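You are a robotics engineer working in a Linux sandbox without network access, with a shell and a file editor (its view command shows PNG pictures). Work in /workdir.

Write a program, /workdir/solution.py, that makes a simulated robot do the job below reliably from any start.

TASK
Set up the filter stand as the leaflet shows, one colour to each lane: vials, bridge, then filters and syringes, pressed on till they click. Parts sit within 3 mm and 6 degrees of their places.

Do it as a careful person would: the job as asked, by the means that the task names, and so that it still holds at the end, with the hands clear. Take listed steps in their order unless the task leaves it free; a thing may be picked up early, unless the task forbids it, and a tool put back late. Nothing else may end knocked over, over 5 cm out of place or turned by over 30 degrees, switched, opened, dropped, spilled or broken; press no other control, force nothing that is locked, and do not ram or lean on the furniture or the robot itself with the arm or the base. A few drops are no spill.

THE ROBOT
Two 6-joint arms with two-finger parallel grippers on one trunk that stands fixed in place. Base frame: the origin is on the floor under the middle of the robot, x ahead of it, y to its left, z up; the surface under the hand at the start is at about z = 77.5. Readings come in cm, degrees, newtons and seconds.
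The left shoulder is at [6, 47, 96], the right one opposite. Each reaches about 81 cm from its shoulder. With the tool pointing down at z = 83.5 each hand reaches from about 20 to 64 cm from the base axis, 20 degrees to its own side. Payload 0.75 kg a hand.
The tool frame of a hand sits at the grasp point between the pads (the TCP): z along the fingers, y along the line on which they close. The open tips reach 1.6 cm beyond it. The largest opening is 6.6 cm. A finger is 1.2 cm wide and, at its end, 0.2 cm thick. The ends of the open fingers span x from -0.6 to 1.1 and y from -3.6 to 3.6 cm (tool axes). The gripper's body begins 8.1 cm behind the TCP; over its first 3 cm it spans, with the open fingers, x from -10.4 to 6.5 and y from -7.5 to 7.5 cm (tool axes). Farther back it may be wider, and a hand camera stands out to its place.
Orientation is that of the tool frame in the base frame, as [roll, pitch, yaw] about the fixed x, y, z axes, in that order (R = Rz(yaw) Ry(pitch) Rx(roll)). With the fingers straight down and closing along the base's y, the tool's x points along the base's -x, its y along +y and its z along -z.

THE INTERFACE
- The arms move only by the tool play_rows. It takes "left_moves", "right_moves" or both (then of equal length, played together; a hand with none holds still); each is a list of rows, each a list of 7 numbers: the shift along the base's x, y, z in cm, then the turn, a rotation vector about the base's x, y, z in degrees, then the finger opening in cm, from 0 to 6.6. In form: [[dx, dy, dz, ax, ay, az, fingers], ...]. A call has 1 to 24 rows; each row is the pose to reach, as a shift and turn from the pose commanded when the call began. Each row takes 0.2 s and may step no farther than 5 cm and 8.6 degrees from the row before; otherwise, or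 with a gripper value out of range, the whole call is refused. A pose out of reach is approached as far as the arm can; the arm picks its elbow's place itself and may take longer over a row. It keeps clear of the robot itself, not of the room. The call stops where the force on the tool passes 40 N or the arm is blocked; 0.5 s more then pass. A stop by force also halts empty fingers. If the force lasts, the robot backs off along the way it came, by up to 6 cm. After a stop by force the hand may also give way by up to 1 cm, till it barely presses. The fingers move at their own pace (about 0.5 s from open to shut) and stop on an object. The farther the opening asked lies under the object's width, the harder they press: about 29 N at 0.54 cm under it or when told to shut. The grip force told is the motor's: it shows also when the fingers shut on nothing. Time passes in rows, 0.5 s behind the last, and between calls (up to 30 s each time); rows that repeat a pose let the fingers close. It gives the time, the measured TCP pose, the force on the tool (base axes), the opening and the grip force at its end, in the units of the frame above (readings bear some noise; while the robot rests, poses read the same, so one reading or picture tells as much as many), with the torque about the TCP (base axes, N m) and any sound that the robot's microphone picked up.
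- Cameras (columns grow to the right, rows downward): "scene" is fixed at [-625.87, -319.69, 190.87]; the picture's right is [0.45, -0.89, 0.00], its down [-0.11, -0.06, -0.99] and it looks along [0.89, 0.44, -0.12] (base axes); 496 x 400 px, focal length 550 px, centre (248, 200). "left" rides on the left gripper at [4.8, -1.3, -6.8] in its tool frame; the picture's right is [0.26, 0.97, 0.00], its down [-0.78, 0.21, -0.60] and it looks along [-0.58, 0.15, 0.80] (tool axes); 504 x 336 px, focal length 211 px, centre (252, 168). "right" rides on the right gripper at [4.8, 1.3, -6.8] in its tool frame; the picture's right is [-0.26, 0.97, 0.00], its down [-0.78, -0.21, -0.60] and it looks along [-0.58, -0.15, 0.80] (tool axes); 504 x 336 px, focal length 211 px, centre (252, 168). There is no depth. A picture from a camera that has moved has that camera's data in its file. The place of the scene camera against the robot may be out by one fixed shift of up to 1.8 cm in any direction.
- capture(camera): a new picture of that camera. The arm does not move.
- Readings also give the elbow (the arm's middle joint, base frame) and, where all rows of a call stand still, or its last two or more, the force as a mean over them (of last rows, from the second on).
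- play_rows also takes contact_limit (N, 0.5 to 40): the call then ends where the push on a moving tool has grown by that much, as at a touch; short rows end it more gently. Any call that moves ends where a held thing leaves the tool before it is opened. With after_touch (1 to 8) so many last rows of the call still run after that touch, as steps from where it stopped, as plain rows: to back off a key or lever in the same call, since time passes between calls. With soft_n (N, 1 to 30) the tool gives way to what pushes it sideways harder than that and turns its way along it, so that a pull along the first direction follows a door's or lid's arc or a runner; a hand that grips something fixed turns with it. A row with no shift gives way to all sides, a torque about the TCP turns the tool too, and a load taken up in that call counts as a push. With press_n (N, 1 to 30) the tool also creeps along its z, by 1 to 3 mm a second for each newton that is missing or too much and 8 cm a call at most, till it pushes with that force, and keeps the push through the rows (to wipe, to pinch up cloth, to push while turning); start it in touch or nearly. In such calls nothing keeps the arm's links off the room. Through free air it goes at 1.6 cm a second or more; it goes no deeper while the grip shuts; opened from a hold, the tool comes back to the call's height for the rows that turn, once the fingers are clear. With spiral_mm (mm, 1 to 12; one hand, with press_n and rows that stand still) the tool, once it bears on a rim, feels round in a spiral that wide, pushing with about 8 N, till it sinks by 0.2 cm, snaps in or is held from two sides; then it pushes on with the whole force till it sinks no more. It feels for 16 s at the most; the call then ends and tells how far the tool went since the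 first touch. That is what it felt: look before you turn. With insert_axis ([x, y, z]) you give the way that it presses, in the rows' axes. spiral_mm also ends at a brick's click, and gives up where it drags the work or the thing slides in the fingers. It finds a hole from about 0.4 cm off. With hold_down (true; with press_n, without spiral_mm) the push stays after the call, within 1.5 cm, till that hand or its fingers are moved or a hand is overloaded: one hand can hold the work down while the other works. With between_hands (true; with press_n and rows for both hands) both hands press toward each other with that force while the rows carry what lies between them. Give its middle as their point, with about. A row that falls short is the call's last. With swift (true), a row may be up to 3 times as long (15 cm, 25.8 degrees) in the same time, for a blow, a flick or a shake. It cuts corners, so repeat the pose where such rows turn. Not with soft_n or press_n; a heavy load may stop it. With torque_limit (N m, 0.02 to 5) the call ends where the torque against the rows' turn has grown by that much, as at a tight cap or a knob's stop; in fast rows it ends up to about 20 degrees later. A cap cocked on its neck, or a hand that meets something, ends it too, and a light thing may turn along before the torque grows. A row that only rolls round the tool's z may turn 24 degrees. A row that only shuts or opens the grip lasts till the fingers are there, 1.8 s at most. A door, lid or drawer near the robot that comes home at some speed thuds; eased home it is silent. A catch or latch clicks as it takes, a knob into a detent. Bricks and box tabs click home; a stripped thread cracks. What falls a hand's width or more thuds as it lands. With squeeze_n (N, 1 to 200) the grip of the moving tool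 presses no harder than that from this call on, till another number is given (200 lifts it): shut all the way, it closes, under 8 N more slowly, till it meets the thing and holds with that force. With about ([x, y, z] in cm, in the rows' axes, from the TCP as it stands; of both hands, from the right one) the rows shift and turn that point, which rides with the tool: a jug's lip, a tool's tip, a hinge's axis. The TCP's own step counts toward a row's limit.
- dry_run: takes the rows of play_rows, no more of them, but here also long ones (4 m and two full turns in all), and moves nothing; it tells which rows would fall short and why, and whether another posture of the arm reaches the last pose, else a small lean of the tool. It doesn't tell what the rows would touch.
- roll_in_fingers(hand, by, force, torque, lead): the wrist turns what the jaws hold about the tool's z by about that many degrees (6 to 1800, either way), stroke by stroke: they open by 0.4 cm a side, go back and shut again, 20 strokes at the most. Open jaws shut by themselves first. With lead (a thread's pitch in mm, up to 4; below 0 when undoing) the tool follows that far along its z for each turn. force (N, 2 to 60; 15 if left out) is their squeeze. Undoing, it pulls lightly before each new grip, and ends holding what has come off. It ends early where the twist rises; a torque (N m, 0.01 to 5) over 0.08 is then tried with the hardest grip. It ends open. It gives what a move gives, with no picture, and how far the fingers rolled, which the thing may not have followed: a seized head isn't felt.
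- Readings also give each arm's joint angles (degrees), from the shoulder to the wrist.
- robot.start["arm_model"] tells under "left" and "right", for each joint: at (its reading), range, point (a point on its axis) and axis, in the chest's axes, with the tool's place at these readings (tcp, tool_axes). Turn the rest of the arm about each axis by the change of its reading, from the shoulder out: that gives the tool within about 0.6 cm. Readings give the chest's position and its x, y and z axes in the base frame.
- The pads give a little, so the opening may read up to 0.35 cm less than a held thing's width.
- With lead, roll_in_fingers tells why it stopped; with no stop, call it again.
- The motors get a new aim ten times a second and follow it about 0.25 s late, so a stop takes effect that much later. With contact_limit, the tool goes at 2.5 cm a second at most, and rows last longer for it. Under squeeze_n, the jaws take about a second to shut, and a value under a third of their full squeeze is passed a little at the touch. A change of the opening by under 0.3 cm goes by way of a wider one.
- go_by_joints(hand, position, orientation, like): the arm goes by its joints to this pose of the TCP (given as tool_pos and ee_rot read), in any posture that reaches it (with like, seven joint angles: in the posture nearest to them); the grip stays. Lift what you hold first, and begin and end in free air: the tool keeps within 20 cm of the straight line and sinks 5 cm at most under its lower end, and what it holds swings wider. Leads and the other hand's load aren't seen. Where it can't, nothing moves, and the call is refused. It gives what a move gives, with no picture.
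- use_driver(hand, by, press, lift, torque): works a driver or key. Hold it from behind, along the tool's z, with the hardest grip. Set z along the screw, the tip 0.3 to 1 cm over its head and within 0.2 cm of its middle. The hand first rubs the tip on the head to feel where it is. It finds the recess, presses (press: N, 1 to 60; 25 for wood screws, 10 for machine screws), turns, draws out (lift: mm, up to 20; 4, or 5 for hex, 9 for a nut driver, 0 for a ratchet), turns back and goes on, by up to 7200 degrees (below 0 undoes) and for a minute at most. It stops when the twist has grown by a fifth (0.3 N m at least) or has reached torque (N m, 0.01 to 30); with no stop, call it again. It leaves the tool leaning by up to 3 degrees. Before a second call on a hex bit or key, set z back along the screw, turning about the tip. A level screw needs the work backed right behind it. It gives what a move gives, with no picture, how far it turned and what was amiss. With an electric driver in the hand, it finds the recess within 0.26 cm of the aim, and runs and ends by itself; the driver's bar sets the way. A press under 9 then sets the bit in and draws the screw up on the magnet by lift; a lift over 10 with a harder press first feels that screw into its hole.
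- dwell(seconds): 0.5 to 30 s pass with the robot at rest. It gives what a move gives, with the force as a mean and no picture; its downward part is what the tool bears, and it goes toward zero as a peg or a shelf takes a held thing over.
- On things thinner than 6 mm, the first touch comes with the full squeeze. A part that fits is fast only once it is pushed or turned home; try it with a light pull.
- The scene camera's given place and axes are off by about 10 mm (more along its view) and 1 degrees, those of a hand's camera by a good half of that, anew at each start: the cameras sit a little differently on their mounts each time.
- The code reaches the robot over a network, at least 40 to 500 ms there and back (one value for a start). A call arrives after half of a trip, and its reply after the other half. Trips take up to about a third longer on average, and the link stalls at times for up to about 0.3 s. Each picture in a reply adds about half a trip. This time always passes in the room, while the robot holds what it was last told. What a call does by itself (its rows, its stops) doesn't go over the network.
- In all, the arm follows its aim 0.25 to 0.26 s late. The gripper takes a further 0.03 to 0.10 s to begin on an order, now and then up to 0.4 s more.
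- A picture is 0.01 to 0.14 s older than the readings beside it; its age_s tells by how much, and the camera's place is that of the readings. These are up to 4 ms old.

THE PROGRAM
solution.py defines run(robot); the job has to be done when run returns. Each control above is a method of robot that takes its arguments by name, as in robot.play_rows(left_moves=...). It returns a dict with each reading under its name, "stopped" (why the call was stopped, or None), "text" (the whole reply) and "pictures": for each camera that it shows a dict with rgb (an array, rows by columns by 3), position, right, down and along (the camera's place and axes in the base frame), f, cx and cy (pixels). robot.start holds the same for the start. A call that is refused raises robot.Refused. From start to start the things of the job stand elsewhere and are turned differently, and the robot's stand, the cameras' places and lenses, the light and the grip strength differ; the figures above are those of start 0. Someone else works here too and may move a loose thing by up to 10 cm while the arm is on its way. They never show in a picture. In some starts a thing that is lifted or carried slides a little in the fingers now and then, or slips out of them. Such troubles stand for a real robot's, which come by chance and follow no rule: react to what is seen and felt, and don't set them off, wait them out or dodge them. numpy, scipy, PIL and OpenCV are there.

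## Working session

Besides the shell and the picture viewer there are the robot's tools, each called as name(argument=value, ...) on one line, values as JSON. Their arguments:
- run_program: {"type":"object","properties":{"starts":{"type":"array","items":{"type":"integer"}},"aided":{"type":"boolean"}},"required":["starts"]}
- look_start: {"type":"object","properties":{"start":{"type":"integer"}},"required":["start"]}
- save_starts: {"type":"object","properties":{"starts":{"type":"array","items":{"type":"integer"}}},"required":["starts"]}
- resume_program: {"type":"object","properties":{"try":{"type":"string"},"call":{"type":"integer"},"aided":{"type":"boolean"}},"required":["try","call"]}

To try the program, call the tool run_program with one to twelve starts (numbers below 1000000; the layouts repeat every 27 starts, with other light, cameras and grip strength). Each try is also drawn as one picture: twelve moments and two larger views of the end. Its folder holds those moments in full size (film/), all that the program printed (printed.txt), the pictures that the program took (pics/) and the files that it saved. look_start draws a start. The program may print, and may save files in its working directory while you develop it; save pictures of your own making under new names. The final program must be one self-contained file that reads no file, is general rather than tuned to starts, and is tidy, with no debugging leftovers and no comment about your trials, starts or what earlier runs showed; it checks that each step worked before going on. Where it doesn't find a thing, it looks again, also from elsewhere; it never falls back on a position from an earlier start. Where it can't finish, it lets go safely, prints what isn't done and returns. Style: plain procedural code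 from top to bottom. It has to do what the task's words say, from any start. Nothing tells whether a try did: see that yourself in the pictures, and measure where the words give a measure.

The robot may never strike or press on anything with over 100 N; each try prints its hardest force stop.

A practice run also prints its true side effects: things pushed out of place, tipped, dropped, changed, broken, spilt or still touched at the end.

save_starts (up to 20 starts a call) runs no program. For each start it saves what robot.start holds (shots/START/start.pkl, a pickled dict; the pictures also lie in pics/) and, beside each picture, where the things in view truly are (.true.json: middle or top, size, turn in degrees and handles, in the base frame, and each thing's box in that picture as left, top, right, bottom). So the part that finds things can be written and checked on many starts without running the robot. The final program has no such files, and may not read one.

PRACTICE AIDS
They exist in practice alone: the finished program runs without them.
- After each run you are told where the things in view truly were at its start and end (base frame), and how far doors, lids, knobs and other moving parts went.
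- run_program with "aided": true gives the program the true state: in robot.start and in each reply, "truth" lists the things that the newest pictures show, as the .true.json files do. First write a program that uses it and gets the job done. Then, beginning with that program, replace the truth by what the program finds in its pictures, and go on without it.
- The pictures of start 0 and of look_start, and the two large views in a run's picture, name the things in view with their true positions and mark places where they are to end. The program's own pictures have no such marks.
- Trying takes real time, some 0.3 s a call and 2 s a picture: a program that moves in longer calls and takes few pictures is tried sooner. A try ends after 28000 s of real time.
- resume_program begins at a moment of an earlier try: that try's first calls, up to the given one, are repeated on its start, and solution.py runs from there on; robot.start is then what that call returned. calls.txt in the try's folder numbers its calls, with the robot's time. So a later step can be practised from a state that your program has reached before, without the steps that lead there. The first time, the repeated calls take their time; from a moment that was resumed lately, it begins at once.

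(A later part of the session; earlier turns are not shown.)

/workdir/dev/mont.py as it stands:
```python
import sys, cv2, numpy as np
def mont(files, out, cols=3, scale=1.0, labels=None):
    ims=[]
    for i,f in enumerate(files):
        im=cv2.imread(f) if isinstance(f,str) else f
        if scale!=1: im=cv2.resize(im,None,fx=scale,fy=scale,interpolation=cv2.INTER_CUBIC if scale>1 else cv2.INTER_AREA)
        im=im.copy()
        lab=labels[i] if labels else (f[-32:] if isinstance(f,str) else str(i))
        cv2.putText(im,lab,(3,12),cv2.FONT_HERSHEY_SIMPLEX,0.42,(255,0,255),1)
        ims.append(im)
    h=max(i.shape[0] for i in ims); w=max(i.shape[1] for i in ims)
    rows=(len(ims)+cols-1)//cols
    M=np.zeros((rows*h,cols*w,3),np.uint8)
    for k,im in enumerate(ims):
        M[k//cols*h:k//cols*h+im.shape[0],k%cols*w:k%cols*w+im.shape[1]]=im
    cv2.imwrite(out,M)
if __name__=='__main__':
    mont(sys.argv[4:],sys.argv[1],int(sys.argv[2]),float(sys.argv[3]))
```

View /workdir/view/a.png

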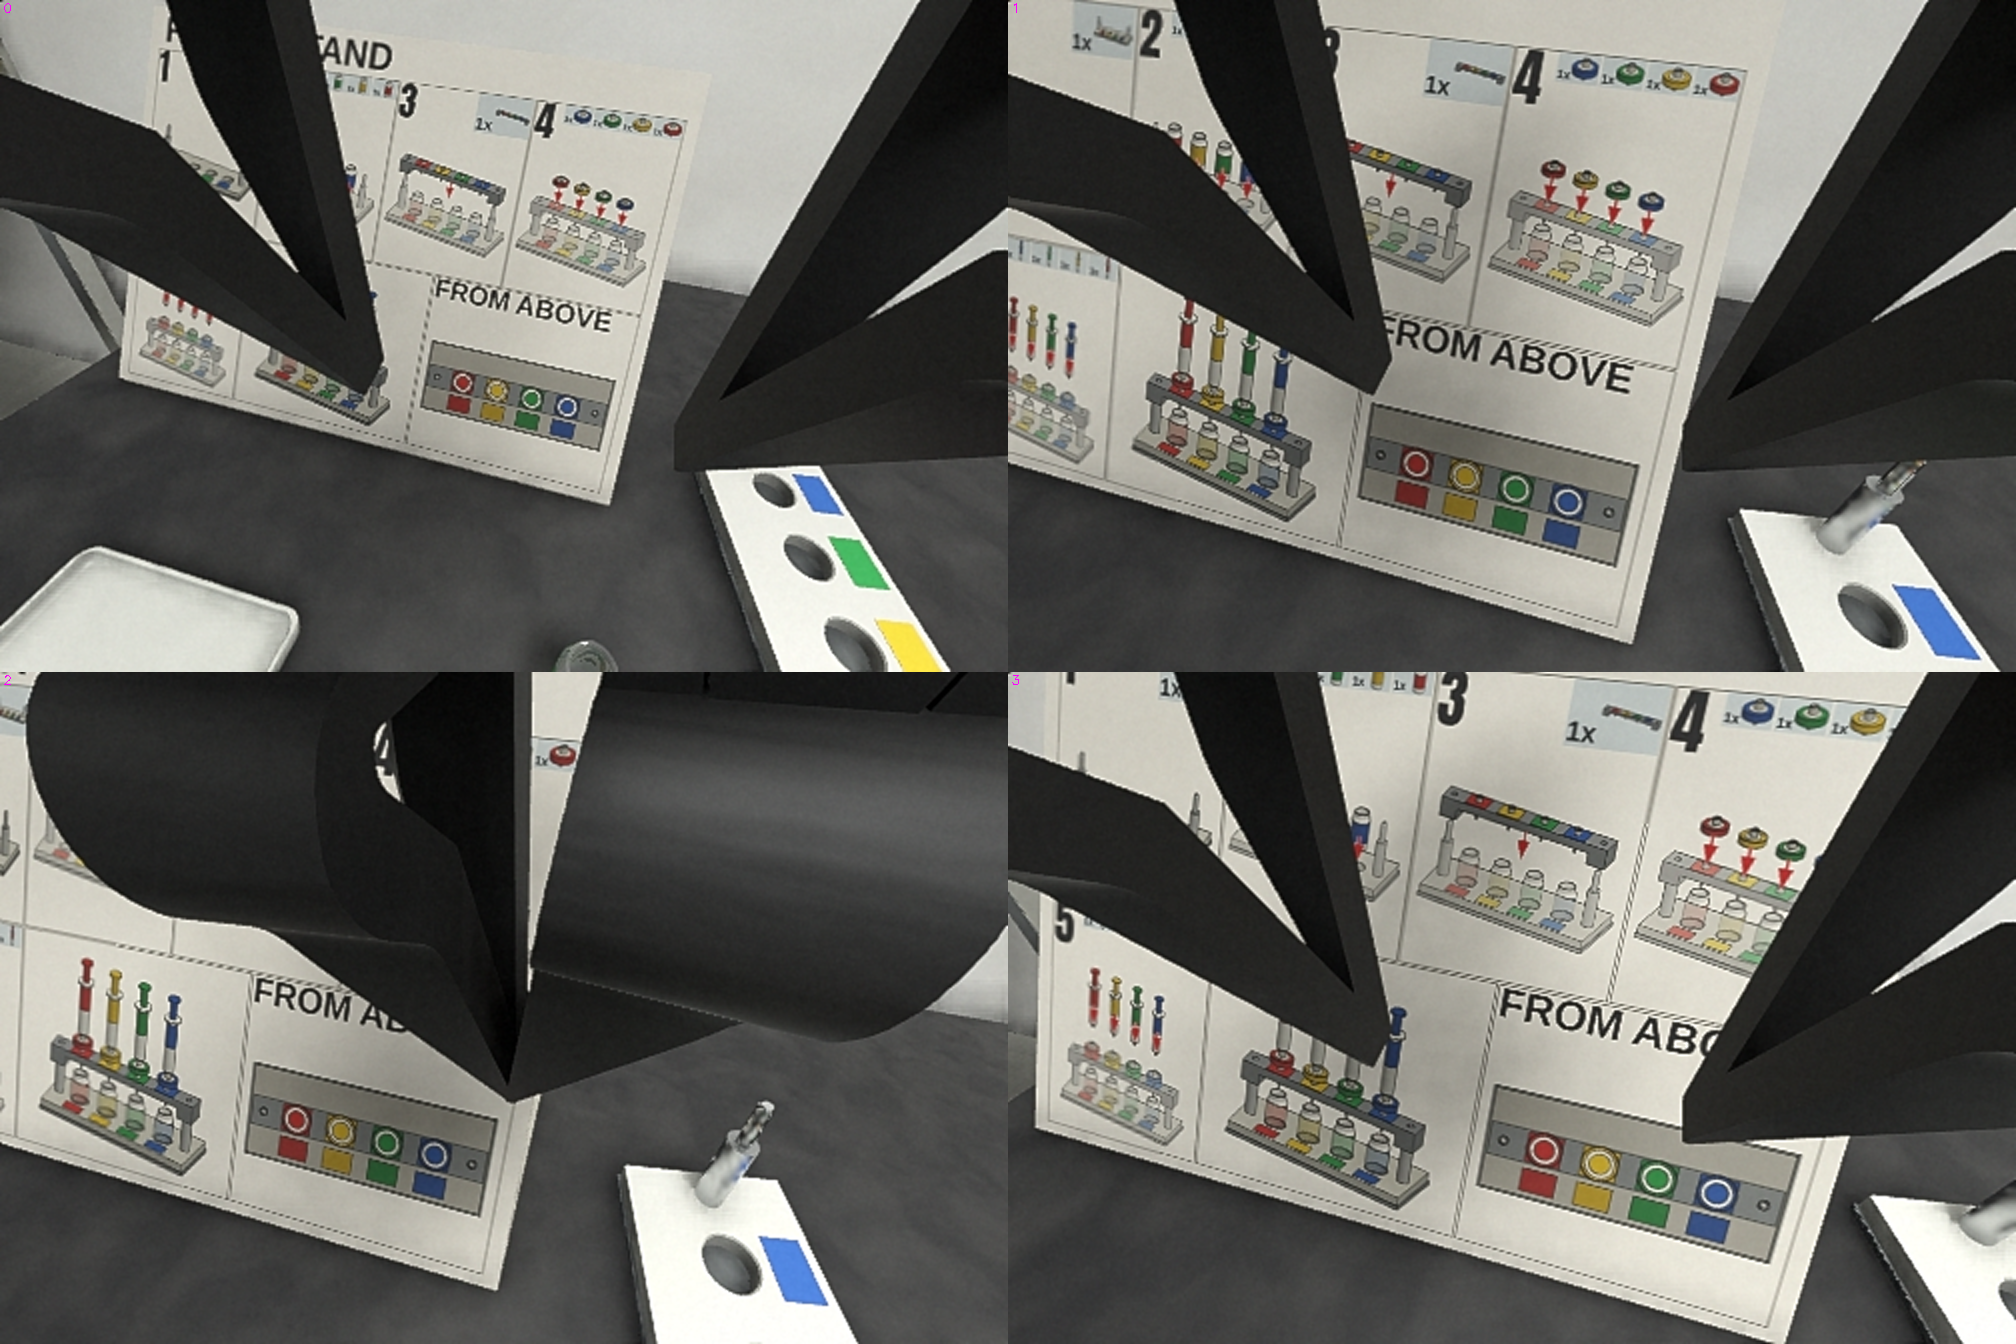

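View /workdir/runs/004_start0/film.png

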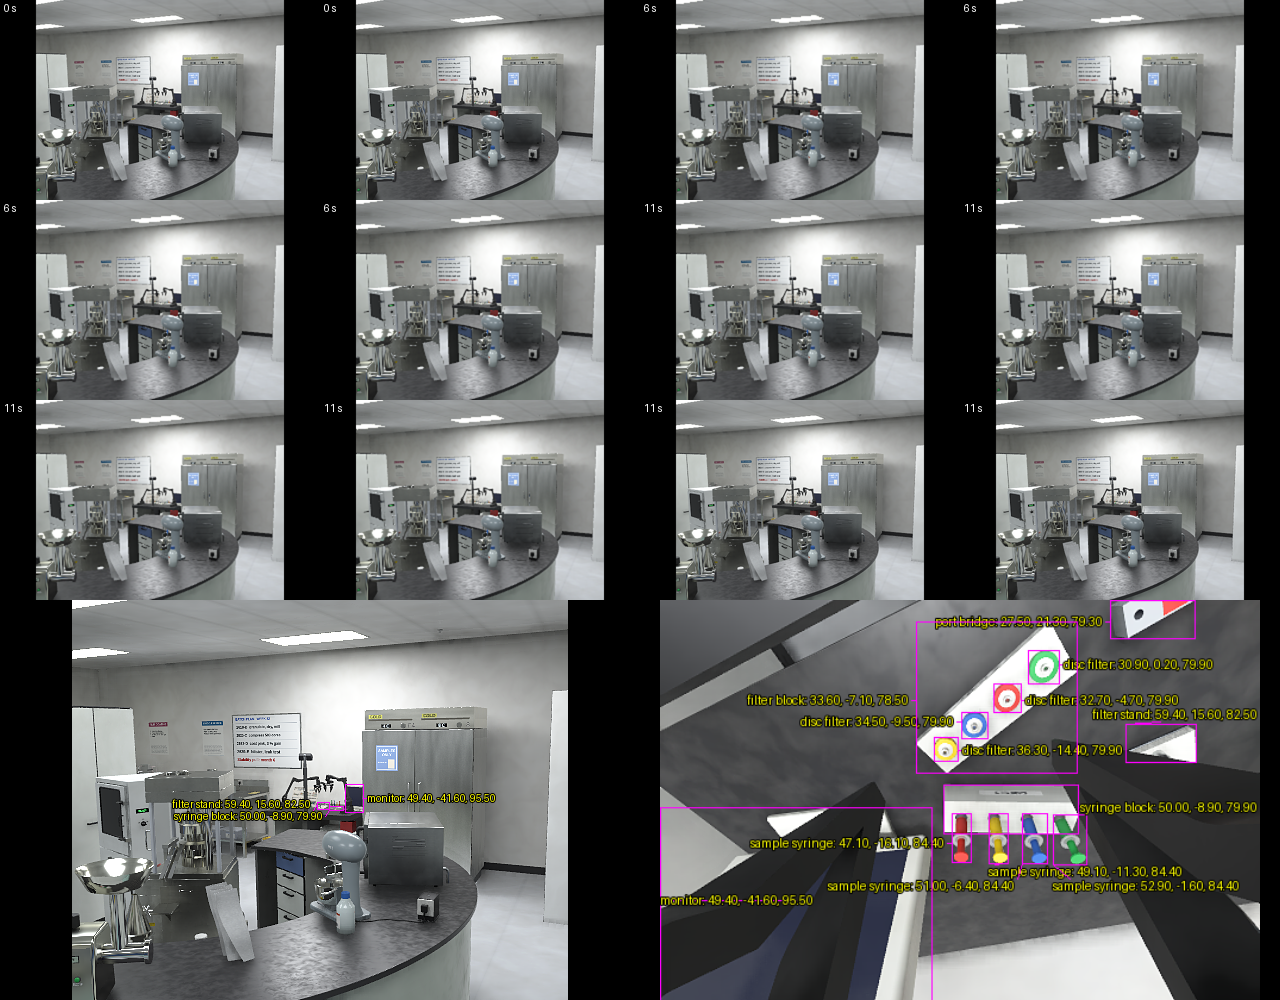

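```bash
cd /workdir; cat > dev/kin.py <<'E'
import numpy as np
from scipy.spatial.transform import Rotation as Rot
JI = [0, 1, 3, 4, 5, 6]
def rotm(rpy):
    return Rot.from_euler('xyz', rpy, degrees=True).as_matrix()
def axrot(a, deg):
    t = np.radians(deg); K = np.array([[0, -a[2], a[1]], [a[2], 0, -a[0]], [-a[1], a[0], 0]])
    return np.eye(3) + np.sin(t) * K + (1 - np.cos(t)) * K @ K
class Kin:
    def __init__(s, start, h):
        m = start['arm_model'][h]
        s.at = np.array(m['at'])[JI]; s.rng = np.array(m['range'])[JI]
        s.pt = np.array(m['point'])[JI] + [0, 0, 96.]; s.ax = np.array(m['axis'])[JI]
        s.ax /= np.linalg.norm(s.ax, axis=1)[:, None]
        s.tcp = np.array(m['tcp']) + [0, 0, 96.]
        s.R = Rot.from_matrix(np.array(m['tool_axes']).T).as_matrix()
    def fk(s, q, full=False):
        R = np.eye(3); t = np.zeros(3); P = []; A = []
        for i in range(6):
            P.append(R @ s.pt[i] + t); A.append(R @ s.ax[i])
            Ri = axrot(s.ax[i], q[i] - s.at[i])
            t = t + R @ (s.pt[i] - Ri @ s.pt[i]); R = R @ Ri
        p = R @ s.tcp + t
        if not full: return p, R @ s.R
        P = np.array(P); A = np.array(A)
        J = np.vstack([np.cross(A, p - P).T, A.T])
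        return p, R @ s.R, J, P, A
    def ik(s, p, R, q0, it=40):
        q = np.array(q0, float)
        for _ in range(it):
            p1, R1, J, _, _ = s.fk(q, True)
            e = np.r_[p - p1, 20 * Rot.from_matrix(R @ R1.T).as_rotvec()]
            if np.linalg.norm(e) < 1e-4: break
            J = J.copy(); J[3:] *= 20
            dq = np.degrees(J.T @ np.linalg.solve(J @ J.T + 1e-2 * np.eye(6), e))
            q += dq * min(1, 20 / np.abs(dq).max())
        return q, np.linalg.norm(e)
E
python3 - <<'E'
import sys,pickle; sys.path.insert(0,'/workdir/dev')
from kin import *
np.set_printoptions(precision=3,suppress=True,linewidth=170)
for s in (0,1,2):
  st=pickle.load(open(f'/workdir/shots/{s}/start.pkl','rb'))
  for h in('left','right'):
    k=Kin(st,h); p,R,J,P,A=k.fk(np.zeros(6),True)
    print(s,h,p,'\n',R.ravel(),'\n',P.ravel(),'\n',A.ravel())
L=pickle.load(open('/workdir/runs/004_start0/log.pkl','rb'))
k=Kin(L[0][1],'left')
for tag,r in L:
    if 'left_tool_pos' in r:
        p,R=k.fk(np.array(r['left_joint angles'])[JI]); print(p-r['left_tool_pos'],Rot.from_matrix(R@rotm(r['left_ee_rot']).T).as_rotvec(degrees=True))
        last=r
    elif 'pictures' in r:
        c=r['pictures']['left']; p=np.array(last['left_tool_pos']);R=rotm(last['left_ee_rot'])
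        print('   cam',R.T@(c['position']-p),R.T@c['right'],R.T@c['down'],R.T@c['along'],c['age_s'])
print(L[1][1].keys())
E
```

```text
0 left [ 11.94   47.003 175.981] 
 [ 1.     0.001 -0.001 -0.001  1.    -0.     0.001  0.     1.   ] 
 [  6.     47.     91.2     6.     47.     96.     11.947  47.    126.004  11.948  46.999 146.012  11.948  46.998 156.009  11.952  47.    166.49 ] 
 [ 0.  0. -1. -0.  1.  0. -0.  1. -0.  0. -0. -1. -0.  1.  0.  0.  0. -1.]
0 right [ 11.949 -46.998 175.972] 
 [ 1.    -0.001 -0.001  0.001  1.    -0.     0.001  0.     1.   ] 
 [  6.    -47.     91.19    6.    -47.     96.     11.955 -47.001 126.004  11.959 -47.003 146.005  11.96  -46.995 156.     11.957 -46.997 166.471] 
 [ 0.  0.  1. -0.  1.  0. -0.  1. -0. -0.  0.  1.  0.  1. -0. -0. -0.  1.]
1 left [ 11.935  47.006 175.969] 
 [ 1.     0.001 -0.001 -0.001  1.     0.     0.001 -0.     1.   ] 
 [  6.     47.     91.2     6.     47.     96.     11.951  47.001 125.996  11.944  46.998 146.005  11.949  46.997 155.997  11.946  47.003 166.468] 
 [ 0.  0. -1.  0.  1.  0.  0.  1.  0.  0.  0. -1.  0.  1.  0.  0. -0. -1.]
1 right [ 11.951 -46.996 175.979] 
 [ 1.    -0.001 -0.001  0.001  1.     0.     0.001 -0.     1.   ] 
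 [  6.    -47.     91.19    6.    -47.     96.     11.958 -47.002 125.997  11.959 -46.997 145.997  11.954 -47.001 155.997  11.958 -46.997 166.478] 
 [ 0.  0.  1.  0.  1.  0.  0.  1.  0.  0. -0.  1. -0.  1. -0.  0.  0.  1.]
2 left [ 11.942  46.996 175.968] 
 [ 1.     0.001 -0.001 -0.001  1.     0.     0.001 -0.     1.   ] 
 [  6.     47.     91.2     6.     47.     96.     11.955  47.002 125.997  11.952  46.999 145.996  11.956  46.997 155.996  11.954  46.996 166.467] 
 [ 0.  0. -1.  0.  1.  0.  0.  1. -0.  0. -0. -1.  0.  1. -0. -0. -0. -1.]
2 right [ 11.946 -46.999 175.981] 
 [ 1.    -0.001 -0.001  0.001  1.     0.     0.001 -0.     1.   ] 
 [  6.    -47.     91.19    6.    -47.     96.     11.959 -46.999 126.003  11.956 -47.002 145.997  11.955 -47.004 156.     11.95  -46.998 166.48 ] 
 [ 0.  0.  1. -0.  1.  0. -0.  1.  0. -0.  0.  1. -0.  1. -0. -0.  0.  1.]
[0.014 0.042 0.014] [ 0.043 -0.005  0.048]
[-0.015 -0.007 -0.065] [ 0.004  0.106 -0.021]
   cam [ 4.694 -1.346 -6.83 ] [0.256 0.967 0.001] [-0.776  0.206 -0.596] [-0.576  0.152  0.803] 0.13
[-0.004  0.046 -0.052] [0.053 0.096 0.083]
   cam [ 4.693 -1.355 -6.812] [0.257 0.967 0.001] [-0.776  0.206 -0.596] [-0.577  0.153  0.803] 0.127
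[ 0.004  0.024 -0.005] [ 0.092 -0.015  0.009]
   cam [ 4.714 -1.366 -6.834] [0.256 0.967 0.   ] [-0.776  0.206 -0.597] [-0.577  0.153  0.802] 0.102
[-0.029  0.013  0.013] [ 0.032 -0.023  0.021]
   cam [ 4.73  -1.374 -6.815] [0.255 0.967 0.   ] [-0.775  0.205 -0.597] [-0.578  0.152  0.802] 0.109
[-0.034 -0.006  0.006] [ 0.016  0.063 -0.044]
   cam [ 4.663 -1.327 -6.881] [0.256 0.967 0.001] [-0.776  0.206 -0.597] [-0.577  0.152  0.802] 0.114
dict_keys(['stopped', 'text', 'time_s', 'left_tool_pos', 'left_ee_rot', 'left_wrist_force', 'left_wrist_torque', 'left_opening', 'left_finger_force', 'left_joint angles', 'left_elbow', 'right_tool_pos', 'right_ee_rot', 'right_wrist_force', 'right_wrist_torque', 'right_opening', 'right_finger_force', 'right_joint angles', 'right_elbow', "left joints allow a turn about the tool's z of", 'chest position', 'chest axes', 'truth', 'pictures', 'kw'])
```

```bash
cd /workdir; cat > dev/base.py <<'E'
import time, pickle
import numpy as np
from scipy.spatial.transform import Rotation as Rot
np.set_printoptions(precision=2, suppress=True, linewidth=200)
LOG = []
JI = [0, 1, 3, 4, 5, 6]
SIDE = {'left': 1., 'right': -1.}
L1, LO, L2, L3 = 30., 5.955, 30., 19.975

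def rotm(rpy):
    return Rot.from_euler('xyz', rpy, degrees=True).as_matrix()
def rz(a):
    c, s = np.cos(np.radians(a)), np.sin(np.radians(a)); return np.array([[c, -s, 0], [s, c, 0], [0, 0, 1.]])
def ry(a):
    c, s = np.cos(np.radians(a)), np.sin(np.radians(a)); return np.array([[c, 0, s], [0, 1., 0], [-s, 0, c]])
def shoulder(h):
    return np.array([6., 47 * SIDE[h], 96.])
def fk(h, q, full=False):
    s = -SIDE[h]
    R0 = rz(s * q[0]); R1 = R0 @ ry(q[1]); e = shoulder(h) + R1 @ [LO, 0, L1]
    R2 = R1 @ ry(q[2]); w = e + R2 @ [0, 0, L2]
    R3 = R2 @ rz(s * q[3]); R4 = R3 @ ry(q[4]); R = R4 @ rz(s * q[5]); p = w + R @ [0, 0, L3]
    if not full: return p, R
    P = np.array([shoulder(h), shoulder(h), e, w, w, w]); A = np.array([[0, 0, s], R0[:, 1], R0[:, 1], s * R2[:, 2], R3[:, 1], s * R[:, 2]])
    return p, R, np.vstack([np.cross(A, p - P).T, A.T])
def ik(h, p, R, like=None):
    s = -SIDE[h]
    w = p - R[:, 2] * L3 - shoulder(h); az = np.degrees(np.arctan2(w[1], w[0])); r = np.hypot(w[0], w[1]); D = np.linalg.norm(w)
    A = np.hypot(L1, LO); off = np.degrees(np.arctan2(LO, L1))
    if D > A + L2: return None
    bend = np.degrees(np.arccos(np.clip((D * D - A * A - L2 * L2) / (2 * A * L2), -1, 1)))
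    q1 = np.degrees(np.arctan2(r, w[2]) - np.arctan2(L2 * np.sin(np.radians(bend)), A + L2 * np.cos(np.radians(bend)))) - off
    q2 = bend + off
    M = (rz(az) @ ry(q1 + q2)).T @ R
    b = np.degrees(np.arccos(np.clip(M[2, 2], -1, 1))); a = np.degrees(np.arctan2(M[1, 2], M[0, 2])); c = np.degrees(np.arctan2(M[2, 1], -M[2, 0]))
    wrap = lambda x: (x + 180) % 360 - 180
    sols = [np.array([s * az, q1, q2, s * a, b, s * c]), np.array([s * az, q1, q2, s * wrap(a + 180), -b, s * wrap(c + 180)])]
    ref = np.zeros(6) if like is None else like
    return min(sols, key=lambda q: abs(q[3] - ref[3]))
def pose(r, h):
    return np.array(r[h + '_tool_pos'], float), rotm(r[h + '_ee_rot'])
def tool_rot(az, tilt, roll=0.0):
    return rz(az) @ ry(-tilt) @ np.diag([-1., 1, -1]) @ rz(roll)
def azim(h, p):
    d = np.array(p)[:2] - shoulder(h)[:2]; return np.degrees(np.arctan2(d[1], d[0]))

class Dev:
    def __init__(s, robot):
        s.robot = robot; s.r = robot.start; s.op = {'left': 6.6, 'right': 6.6}
        s.cmd = {h: pose(s.r, h) for h in SIDE}
        s.keep('start', robot.start)
    def keep(s, tag, r):
        s.r = r if 'left_tool_pos' in r else s.r
        r = dict(r); r['cmd'] = dict(s.cmd); r['last'] = {k: v for k, v in s.r.items() if k not in ('pictures', 'truth', 'text')}
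        LOG.append((tag, r))
        return r
    def q(s, h):
        return np.array(s.r[h + '_joint angles'])[JI]
    def rows(s, h, poses, tag='', **kw):
        p0, R0 = s.cmd[h]
        rows = [[float(v) for v in (*(p - p0), *Rot.from_matrix(R @ R0.T).as_rotvec(degrees=True), s.op[h])] for p, R in poses]
        r = s.robot.play_rows(**{h + '_moves': rows}, **kw); r['kw'] = kw; r['rows'] = rows; r['hand'] = h
        s.cmd[h] = poses[-1]
        if r['stopped']:
            print(tag, 'STOPPED', r['stopped']); s.cmd[h] = pose(r, h)
        return s.keep(tag, r)
    def move(s, h, p, R=None, op=None, step=3.0, tag='', hold=1, **kw):
        p0, R0 = s.cmd[h]; p = np.array(p, float)
        if R is None: R = R0
        if op is not None: s.op[h] = op
        d = p - p0; rv = Rot.from_matrix(R @ R0.T).as_rotvec()
        n = max(1, int(np.ceil(max(np.linalg.norm(d) / step, np.degrees(np.linalg.norm(rv)) / 7.5))))
        poses = [(p0 + d * k / n, Rot.from_rotvec(rv * k / n).as_matrix() @ R0) for k in range(1, n + 1)]
        poses += [poses[-1]] * hold
        for i in range(0, len(poses), 20):
            r = s.rows(h, poses[i:i + 20], tag, **kw)
            if r['stopped']: break
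        p1, R1 = pose(r, h)
        print(tag, 't', r['time_s'], 'err', p1 - p, Rot.from_matrix(R1 @ R.T).as_rotvec(degrees=True), 'F', r[h + '_wrist_force'], 'q', s.q(h))
        return r
    def go(s, h, p, R=None, **kw):
        r = s.move(h, p, R, **kw)
        return r
    def cap(s, cam, tag=''):
        return s.keep(tag, s.robot.capture(camera=cam))
    def save(s):
        pickle.dump(LOG, open('log.pkl', 'wb'))
E
cat > dev/e2.py <<'E'
def run(robot):
    d = Dev(robot)
    try:
        for h in SIDE:
            print(ik(h, *pose(d.r, h)), d.q(h))
        h = 'left'
        P = np.array([50, 8, 100.])
        d.move(h, P, tool_rot(azim(h, P), 35), tag='go')
        q0 = ik(h, *d.cmd[h])
        seq = list(np.arange(0.25, 3.01, .25)) + list(np.arange(2.75, -3.01, -.25)) + list(np.arange(-2.75, 0.01, .25))
        for a in seq:
            q = q0 + a * np.array([1, 1, -1, 1, 1, 1.])
            r = d.rows(h, [fk(h, q)], 'sweep')
            print(a, r['time_s'], ik(h, *pose(r, h)) - q0, r[h + '_wrist_force'], r[h + '_wrist_torque'])
        for t in (0.5, 1, 2, 4, 8, 16):
            r = d.keep('dwell', robot.dwell(seconds=t))
            print('dwell', r['time_s'], ik(h, *pose(r, h)) - q0, r[h + '_wrist_force'], r[h + '_wrist_torque'])
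        # close-ups of the bridge
        for P, az, tilt in (([27.5, 21.3, 92], -50, 0), ([24, 24, 88], -50, 0), ([25, 30, 86], -70, 25), ([24, 22, 84], -20, 30), ([30, 32, 86], -80, 40)):
            d.move(h, np.array(P) + [0, 0, 6], tool_rot(az, tilt), tag='br')
            d.move(h, P, tool_rot(az, tilt), tag='br'); d.cap(h, 'bridge')
            d.move(h, np.array(P) + [0, 0, 6], tool_rot(az, tilt), tag='br')
        d.move(h, [30, 30, 105], tool_rot(-30, 0))
        h = 'right'
        for P, az, tilt in (([33.6, -7.1, 92], 20, 0), ([33, -10, 86], 20, 0), ([31, -10, 84], 20, 40), ([44, -12, 96], 20, 30), ([45, -12, 90], 20, 50)):
            d.move(h, np.array(P) + [0, 0, 6], tool_rot(az, tilt), tag='fi')
            d.move(h, P, tool_rot(az, tilt), tag='fi'); d.cap(h, 'filter')
            d.move(h, np.array(P) + [0, 0, 6], tool_rot(az, tilt), tag='fi')
    finally:
        d.save()
E
cat dev/base.py dev/e2.py > solution.py
```

```text
(no output)
```

run_program(starts=[0], aided=true)

```text
start 0: the program ran to its end; ended at 121 s after 96 calls; force stops 0; side effects: none; picture: runs/005_start0/film.png
truly, at the start (base frame, cm): filter stand middle [59.4, 15.6, 82.5], turned 9.0 degrees; port bridge middle [27.5, 21.3, 79.3], turned 100.0 degrees; collecting vial middle [28.6, 42.9, 80.3], turned 114.0 degrees; collecting vial middle [36.0, 28.6, 80.3], turned -139.0 degrees; collecting vial middle [50.9, 30.3, 80.3], turned -89.0 degrees; collecting vial middle [31.6, 52.0, 80.3], turned -123.0 degrees; disc filter middle [32.7, -4.7, 79.9], turned -69.0 degrees; sample syringe middle [47.1, -16.1, 84.4], turned -112.0 degrees; disc filter middle [36.3, -14.4, 79.9], turned -69.0 degrees; sample syringe middle [49.1, -11.3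, 84.4], turned -112.0 degrees; disc filter middle [30.9, 0.2, 79.9], turned -69.0 degrees; sample syringe middle [52.9, -1.6, 84.4], turned -112.0 degrees; disc filter middle [34.5, -9.5, 79.9], turned -69.0 degrees; sample syringe middle [51.0, -6.4, 84.4], turned -112.0 degrees; filter block middle [33.6, -7.1, 78.5], turned -69.0 degrees; syringe block middle [50.0, -8.9, 79.9], turned -112.0 degrees
truly, at the end (base frame, cm): filter stand middle [59.4, 15.6, 82.5], turned 9.0 degrees; port bridge middle [27.5, 21.3, 79.3], turned 100.0 degrees; collecting vial middle [36.0, 28.6, 80.3], turned -139.0 degrees; collecting vial middle [50.9, 30.3, 80.3], turned -89.0 degrees; disc filter middle [32.7, -4.7, 79.9], turned -69.0 degrees; sample syringe middle [47.3, -16.2, 84.4], turned -113.0 degrees; disc filter middle [36.3, -14.4, 79.9], turned -69.0 degrees; sample syringe middle [49.1, -11.3, 84.4], turned -112.0 degrees; disc filter middle [30.9, 0.2, 79.9], turned -69.0 degrees; sample syringe middle [52.9, -1.6, 84.4], turned -112.0 degrees; disc filter middle [34.5, -9.5, 79.9], turned -69.0 degrees; sample syringe middle [51.0, -6.4, 84.4], turned -112.0 degrees; syringe block middle [50.0, -8.9, 79.9], turned -112.0 degrees; filter block middle [33.6, -7.1, 78.5], turned -69.0 degrees; monitor middle [49.4, -41.6, 95.5], turned -102.0 degrees; red logger case middle [32.0, -35.1, 59.5], turned -90.0 degrees
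  44.1 -58.5]
br t 90.6 err [-0.16  0.43  0.45] [-0.39 -0.07 -0.5 ] F [-1.5, 8.0, -0.5] q [ 68.  -12.6 141.6 -38.8  35.8  76.5]
br t 91.7 err [ 0.07 -0.06  0.84] [-0.97 -0.39 -0.45] F [0.2, -1.3, 4.3] q [ 68.   -1.5 145.1 -58.4  25.6  99.1]
br t 93.0 err [-0.29  0.6  -0.27] [ 0.7   0.38 -0.3 ] F [2.2, -1.0, -8.9] q [ 68.2 -11.3 141.7 -39.   35.8  77.1]
br t 95.6 err [-0.44  0.09  0.46] [-0.59  0.98 -0.2 ] F [-7.7, -0.7, -0.7] q [   5.5  -14.2  143.2   51.9   53.  -107.7]
br t 96.8 err [-0.18  0.02  0.96] [-0.8   0.48 -0.32] F [1.0, 1.1, 5.2] q [   5.6   -3.5  147.2   63.3   44.9 -124.9]
br t 98.1 err [-0.53  0.11 -0.03] [-0.41  2.18 -0.46] F [0.9, -1.4, -8.1] q [   5.6  -13.   143.    51.7   53.1 -107.7]
 t 100.7 err [-0.08  0.19  0.44] [-0.88  0.28 -0.  ] F [-5.5, 5.3, -5.3] q [ 34.5 -12.8 105.    0.9  87.6   4.4]
fi t 102.3 err [-0.21  0.    0.42] [0.47 0.17 0.  ] F [-2.8, -2.8, 1.8] q [55.3 25.7 68.2  0.5 85.9 35.2]
fi t 103.5 err [-0.07  0.04  0.73] [ 0.76 -0.04  0.1 ] F [1.1, 3.3, 4.8] q [55.2 27.5 76.2  0.5 75.6 35. ]
fi t 104.8 err [-0.22 -0.17 -1.58] [-1.27  1.45  0.11] F [-1.7, -1.9, -6.9] q [55.2 27.4 69.3  0.5 85.3 35. ]
fi t 106.1 err [-0.23 -0.06 -0.89] [-0.73  1.12  0.1 ] F [9.2, 14.0, -0.4] q [53.8 24.3 84.8  0.5 72.2 33.6]
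fi t 107.3 err [ 0.01 -0.08  0.76] [ 0.85 -0.01  0.1 ] F [1.9, 2.8, 4.7] q [53.6 26.5 90.2  0.6 62.7 33.2]
fi t 108.6 err [-0.28 -0.47 -1.36] [-1.05  1.42  0.21] F [-1.7, -2.1, -6.3] q [53.6 24.2 86.   0.6 71.7 33.2]
fi t 110.6 err [-0.06 -0.29 -0.52] [-0.75  0.68  0.42] F [4.6, 10.5, -2.2] q [ 68.   11.7 118.1 -55.1  34.9  89.8]
fi t 111.8 err [-0.02 -0.08  0.8 ] [ 0.85 -0.33  0.58] F [0.3, 3.7, 3.7] q [ 68.2  18.2 120.9 -71.2  30.  108.5]
fi t 113.1 err [-0.26 -0.52 -1.03] [-1.22  0.82  0.6 ] F [0.8, -1.7, -7.5] q [ 68.2  12.  118.8 -55.8  34.7  90.5]
fi t 115.1 err [-0.28 -0.11  0.11] [0.38 0.46 0.7 ] F [-9.3, -9.8, -4.5] q [ 47.6  13.2  85.2 -15.2  55.4  32.7]
fi t 116.3 err [-0.08  0.05  0.7 ] [0.88 0.11 0.8 ] F [1.3, 2.0, 5.2] q [ 47.5  15.7  92.4 -17.4  45.6  36.3]
fi t 117.6 err [-0.08 -0.18 -1.73] [-0.94  1.78  0.75] F [-0.8, -0.6, -7.5] q [ 47.3  14.9  85.8 -15.1  55.   32.5]
fi t 118.9 err [ 0.19 -0.37 -0.34] [-0.37  0.82  0.62] F [6.0, 7.1, 0.4] q [ 49.5  13.2 107.  -57.5  25.7  74.5]
fi t 120.1 err [ 0.18 -0.16  0.74] [ 0.62 -0.2   0.71] F [1.0, 1.7, 3.4] q [ 49.7  18.6 110.8 -80.1  22.   99.2]
fi t 121.4 err [-0.11 -0.33 -1.67] [-1.26  1.66  0.92] F [-0.1, -1.1, -6.9] q [ 49.7  14.4 107.6 -58.3  25.3  75.5]
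```

```bash
cd /workdir; head -75 runs/005_start0/printed.txt; python3 - <<'E'
import cv2,glob
fs=sorted(glob.glob('runs/005_start0/pics/*.png'))[3:]
import sys; sys.path.insert(0,'dev')
from mont import mont
mont([cv2.rotate(cv2.imread(f),cv2.ROTATE_180) for f in fs[:5]],'view/a.png',2,2)
mont([cv2.rotate(cv2.imread(f),cv2.ROTATE_180) for f in fs[5:]],'view/b.png',2,2)
E
```

```text
[50.84 11.1  80.3  -0.01 89.23 50.74] [50.8 11.1 80.3  0.  89.3 50.7]
[60.51 16.82 67.47 -0.08 96.46 60.5 ] [60.5 16.8 67.4  0.  96.5 60.5]
go t 2.4 err [-0.36  0.12 -0.13] [ 0.04  1.17 -0.56] F [-10.2, 8.7, -1.5] q [41.4 23.9 74.9  1.4 47.1 -1.2]
0.25 3.2 [-0.22  0.04  0.14  1.89  0.73 -1.27] [-10.0, 9.2, -1.2] [0.24, 0.2, -0.01]
0.5 3.9 [-0.08  0.19  0.06  2.04  0.76 -1.08] [-11.1, 9.4, -2.6] [-0.09, -0.2, -0.03]
0.75 4.7 [ 0.23  0.53 -0.28  1.99  0.95 -0.7 ] [-9.4, 8.8, -3.5] [-0.08, -0.13, 0.0]
1.0 5.5 [ 0.36  0.79 -0.42  2.61  1.12 -0.59] [-10.4, 9.7, -2.2] [-0.11, -0.2, -0.02]
1.25 6.3 [ 0.72  0.9  -0.46  2.52  1.11  0.02] [-10.0, 9.4, -1.9] [-0.11, -0.17, -0.01]
1.5 7.1 [ 1.05  1.07 -0.75  2.61  1.32  0.33] [-6.0, 6.1, -0.6] [0.02, 0.0, -0.02]
1.75 7.8 [ 1.13  1.21 -0.71  3.14  1.3   0.46] [-10.1, 9.3, -2.9] [-0.13, -0.24, -0.05]
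2.0 8.7 [ 1.57  1.67 -1.54  3.    2.14  1.06] [-9.0, 8.2, -2.5] [-0.05, -0.13, 0.0]
2.25 9.5 [ 1.85  1.83 -1.67  3.07  2.28  1.43] [-7.2, 7.9, -1.4] [0.04, -0.05, -0.04]
2.5 10.3 [ 2.    2.23 -1.76  3.7   2.22  1.4 ] [-10.2, 10.7, -3.0] [-0.09, -0.23, -0.02]
2.75 11.1 [ 2.34  2.25 -1.79  3.59  2.3   1.94] [-7.8, 7.6, -1.5] [-0.11, -0.11, -0.02]
3.0 11.8 [ 2.42  2.79 -2.41  4.29  3.13  1.72] [-11.0, 10.4, -2.7] [-0.13, -0.24, 0.0]
2.75 12.7 [ 2.4   2.78 -2.31  4.43  2.75  1.57] [-0.7, 0.8, 1.8] [0.04, 0.08, -0.02]
2.5 13.5 [ 2.3   2.74 -2.23  3.91  2.75  1.57] [-1.6, 1.1, -0.5] [-0.14, -0.11, 0.07]
2.25 14.3 [ 2.07  2.76 -2.3   3.67  2.53  1.34] [3.9, -5.4, 2.7] [0.14, 0.24, 0.0]
2.0 15.1 [ 1.74  2.75 -2.22  3.52  2.51  0.99] [6.5, -5.8, 3.3] [0.12, 0.19, 0.04]
1.75 15.8 [ 1.43  2.72 -2.17  3.55  2.43  0.44] [4.2, -4.3, 1.2] [0.02, 0.14, 0.0]
1.5 16.6 [ 1.24  2.75 -1.56  3.06  1.53  0.23] [7.1, -7.7, 2.2] [0.15, 0.25, -0.01]
1.25 17.5 [ 0.92  2.66 -1.2   3.1   1.38 -0.17] [7.4, -6.8, -0.3] [0.05, 0.05, 0.03]
1.0 18.4 [ 0.8   2.69 -0.84  2.69  0.92 -0.35] [10.8, -10.7, 0.8] [0.12, 0.23, 0.04]
0.75 19.2 [ 0.44  2.68 -0.66  2.55  0.87 -0.72] [8.1, -7.3, -1.0] [-0.03, 0.06, -0.01]
0.5 20.0 [ 0.21  2.67 -0.68  2.38  1.02 -1.05] [4.0, -4.9, -4.2] [-0.2, -0.17, 0.04]
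0.25 20.8 [-0.04  2.45 -0.68  2.23  0.94 -1.25] [12.2, -11.3, 0.7] [0.15, 0.24, 0.02]
0.0 21.5 [-0.22  1.84  0.19  1.73  0.08 -1.59] [13.5, -10.5, 0.7] [0.09, 0.25, 0.0]
-0.25 22.3 [-0.42  1.78  0.21  1.13  0.12 -1.42] [6.4, -5.9, -2.6] [-0.17, -0.06, -0.02]
-0.5 23.1 [-0.71  1.33  0.49  1.1  -0.2  -1.81] [13.2, -11.5, -0.2] [0.2, 0.18, 0.06]
-0.75 23.9 [-0.95  1.31  0.5   0.94 -0.2  -1.98] [9.6, -8.5, -1.7] [-0.05, 0.02, 0.05]
-1.0 24.8 [-1.38  1.    0.73  0.91 -0.53 -2.65] [10.8, -9.0, 0.8] [0.06, 0.16, 0.0]
-1.25 25.5 [-1.56  0.62  1.32  0.61 -1.06 -2.84] [13.1, -10.2, 0.3] [0.21, 0.2, 0.02]
-1.5 26.3 [-2.01  0.52  1.35  0.78 -1.09 -3.58] [8.4, -7.6, -2.2] [-0.19, -0.16, 0.05]
-1.75 27.1 [-2.02  0.12  1.8   0.08 -1.57 -3.33] [12.4, -10.9, 0.6] [0.14, 0.27, 0.04]
-2.0 27.9 [-2.35  0.03  1.88  0.16 -1.68 -3.73] [9.3, -8.5, -1.1] [-0.08, -0.03, 0.03]
-2.25 28.7 [-2.53 -0.28  1.93 -0.42 -1.58 -3.86] [13.2, -10.0, 0.8] [0.11, 0.28, 0.02]
-2.5 29.4 [-3.   -0.67  2.42 -0.32 -2.11 -4.55] [13.8, -10.7, 0.5] [0.2, 0.18, 0.02]
-2.75 30.2 [-3.21 -0.72  2.55 -0.34 -2.21 -4.78] [10.8, -9.3, 0.3] [0.03, 0.14, 0.03]
-3.0 31.0 [-3.29 -1.    2.63 -1.29 -2.28 -4.39] [11.0, -9.2, 0.1] [0.1, 0.14, -0.03]
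-2.75 31.8 [-3.26 -1.02  2.65 -1.41 -2.29 -4.21] [2.9, -2.4, -4.5] [-0.08, -0.22, -0.01]
-2.5 32.6 [-3.08 -1.02  2.66 -1.09 -2.14 -4.05] [1.6, -0.8, -4.3] [-0.06, -0.21, -0.06]
-2.25 33.3 [-2.82 -1.07  2.67 -0.85 -2.05 -3.77] [0.5, 0.8, -4.3] [-0.03, -0.1, -0.04]
-2.0 34.1 [-2.55 -1.    2.51 -0.74 -2.04 -3.38] [4.9, -2.5, 0.6] [0.28, 0.16, -0.05]
-1.75 34.9 [-2.18 -1.07  2.39 -0.64 -1.83 -2.98] [-4.9, 4.4, -4.4] [-0.15, -0.23, -0.01]
-1.5 35.7 [-2.11 -1.01  1.88  0.16 -1.22 -3.1 ] [-5.9, 5.6, -4.1] [-0.14, -0.23, -0.04]
-1.25 36.5 [-1.8  -1.05  1.75  0.17 -1.13 -2.69] [-7.3, 7.3, -4.5] [-0.21, -0.14, -0.03]
-1.0 37.3 [-1.62 -1.    1.52  0.48 -0.73 -2.52] [-8.7, 7.8, -2.7] [-0.07, -0.22, -0.02]
-0.75 38.0 [-1.24 -1.01  1.46  0.41 -0.85 -1.83] [-9.0, 9.3, -4.1] [-0.07, -0.23, -0.03]
-0.5 38.8 [-0.93 -1.03  1.36  0.55 -0.63 -1.51] [-8.9, 8.1, -2.4] [-0.11, -0.17, -0.05]
-0.25 39.6 [-0.69 -0.98  1.42  0.89 -0.63 -1.39] [-9.3, 9.0, -3.9] [-0.13, -0.19, 0.01]
0.0 40.4 [-0.38 -0.62  1.1   0.98 -0.47 -1.11] [-9.8, 9.0, -2.6] [-0.08, -0.14, -0.04]
dwell 41.5 [-0.39 -0.64  1.11  1.19 -0.47 -1.19] [-10.2, 9.1, -3.1] [-0.09, -0.23, -0.04]
dwell 43.1 [-0.37 -0.59  1.    1.17 -0.4  -1.16] [-9.3, 8.2, -2.7] [-0.1, -0.23, -0.02]
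dwell 45.6 [-0.38 -0.55  0.91  1.18 -0.35 -1.17] [-6.3, 6.4, -2.5] [-0.07, -0.17, -0.01]
dwell 50.2 [-0.34 -0.49  0.83  1.15 -0.32 -1.12] [-6.1, 5.1, -0.2] [0.02, -0.1, -0.04]
dwell 58.8 [-0.31 -0.36  0.72  1.12 -0.34 -1.07] [-3.9, 2.7, -0.5] [0.01, -0.07, -0.04]
dwell 75.4 [-0.33 -0.16  0.55  1.27 -0.18 -1.19] [-2.0, 1.9, 0.7] [-0.03, -0.03, -0.01]
br t 78.0 err [ 0.14  0.06 -0.35] [0.03 1.2  0.11] F [5.8, -6.4, -1.5] q [ 49.3  -1.6 108.1   0.9  74.4  -0.9]
br t 79.1 err [-0.04  0.15  0.81] [-0.89  0.43  0.1 ] F [2.0, -0.7, 4.5] q [ 49.4   0.6 115.4   1.   63.6  -1. ]
br t 80.5 err [-0.23  0.21 -0.54] [ 0.58  1.79 -0.09] F [1.5, -0.5, -6.7] q [ 49.6  -1.7 108.6   1.   74.7  -0.9]
br t 81.6 err [ 0.02  0.07 -0.01] [ 0.19  1.33 -0.09] F [6.7, -7.1, 0.7] q [ 51.2  -7.  121.7   1.   66.3   0.6]
br t 82.8 err [0.01 0.1  0.93] [-0.96  0.37  0.1 ] F [0.6, -0.4, 5.7] q [ 51.2  -2.8 128.2   1.1  54.1   0.6]
br t 84.1 err [-0.34  0.33 -0.25] [0.42 1.53 0.11] F [1.8, -0.6, -6.8] q [ 51.4  -7.4 122.6   1.   66.    1. ]
br t 85.9 err [-0.03  0.11  0.43] [-0.28  1.64 -0.66] F [6.4, -3.2, 1.0] q [ 27.9 -24.3 144.8  25.5  44.8 -58.4]
br t 87.1 err [-0.08  0.07  0.79] [-0.97  0.61 -0.43] F [1.2, 1.4, 5.5] q [ 28.  -15.5 151.8  37.1  30.  -72.5]
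br t 88.4 err [-0.43  0.25 -0.11] [-0.09  2.   -0.58] F [0.8, -1.8, -7.6] q [ 28.1 -24.4 146.   25.7  44.1 -58.5]
br t 90.6 err [-0.16  0.43  0.45] [-0.39 -0.07 -0.5 ] F [-1.5, 8.0, -0.5] q [ 68.  -12.6 141.6 -38.8  35.8  76.5]
br t 91.7 err [ 0.07 -0.06  0.84] [-0.97 -0.39 -0.45] F [0.2, -1.3, 4.3] q [ 68.   -1.5 145.1 -58.4  25.6  99.1]
br t 93.0 err [-0.29  0.6  -0.27] [ 0.7   0.38 -0.3 ] F [2.2, -1.0, -8.9] q [ 68.2 -11.3 141.7 -39.   35.8  77.1]
br t 95.6 err [-0.44  0.09  0.46] [-0.59  0.98 -0.2 ] F [-7.7, -0.7, -0.7] q [   5.5  -14.2  143.2   51.9   53.  -107.7]
br t 96.8 err [-0.18  0.02  0.96] [-0.8   0.48 -0.32] F [1.0, 1.1, 5.2] q [   5.6   -3.5  147.2   63.3   44.9 -124.9]
br t 98.1 err [-0.53  0.11 -0.03] [-0.41  2.18 -0.46] F [0.9, -1.4, -8.1] q [   5.6  -13.   143.    51.7   53.1 -107.7]
 t 100.7 err [-0.08  0.19  0.44] [-0.88  0.28 -0.  ] F [-5.5, 5.3, -5.3] q [ 34.5 -12.8 105.    0.9  87.6   4.4]
fi t 102.3 err [-0.21  0.    0.42] [0.47 0.17 0.  ] F [-2.8, -2.8, 1.8] q [55.3 25.7 68.2  0.5 85.9 35.2]
fi t 103.5 err [-0.07  0.04  0.73] [ 0.76 -0.04  0.1 ] F [1.1, 3.3, 4.8] q [55.2 27.5 76.2  0.5 75.6 35. ]
```

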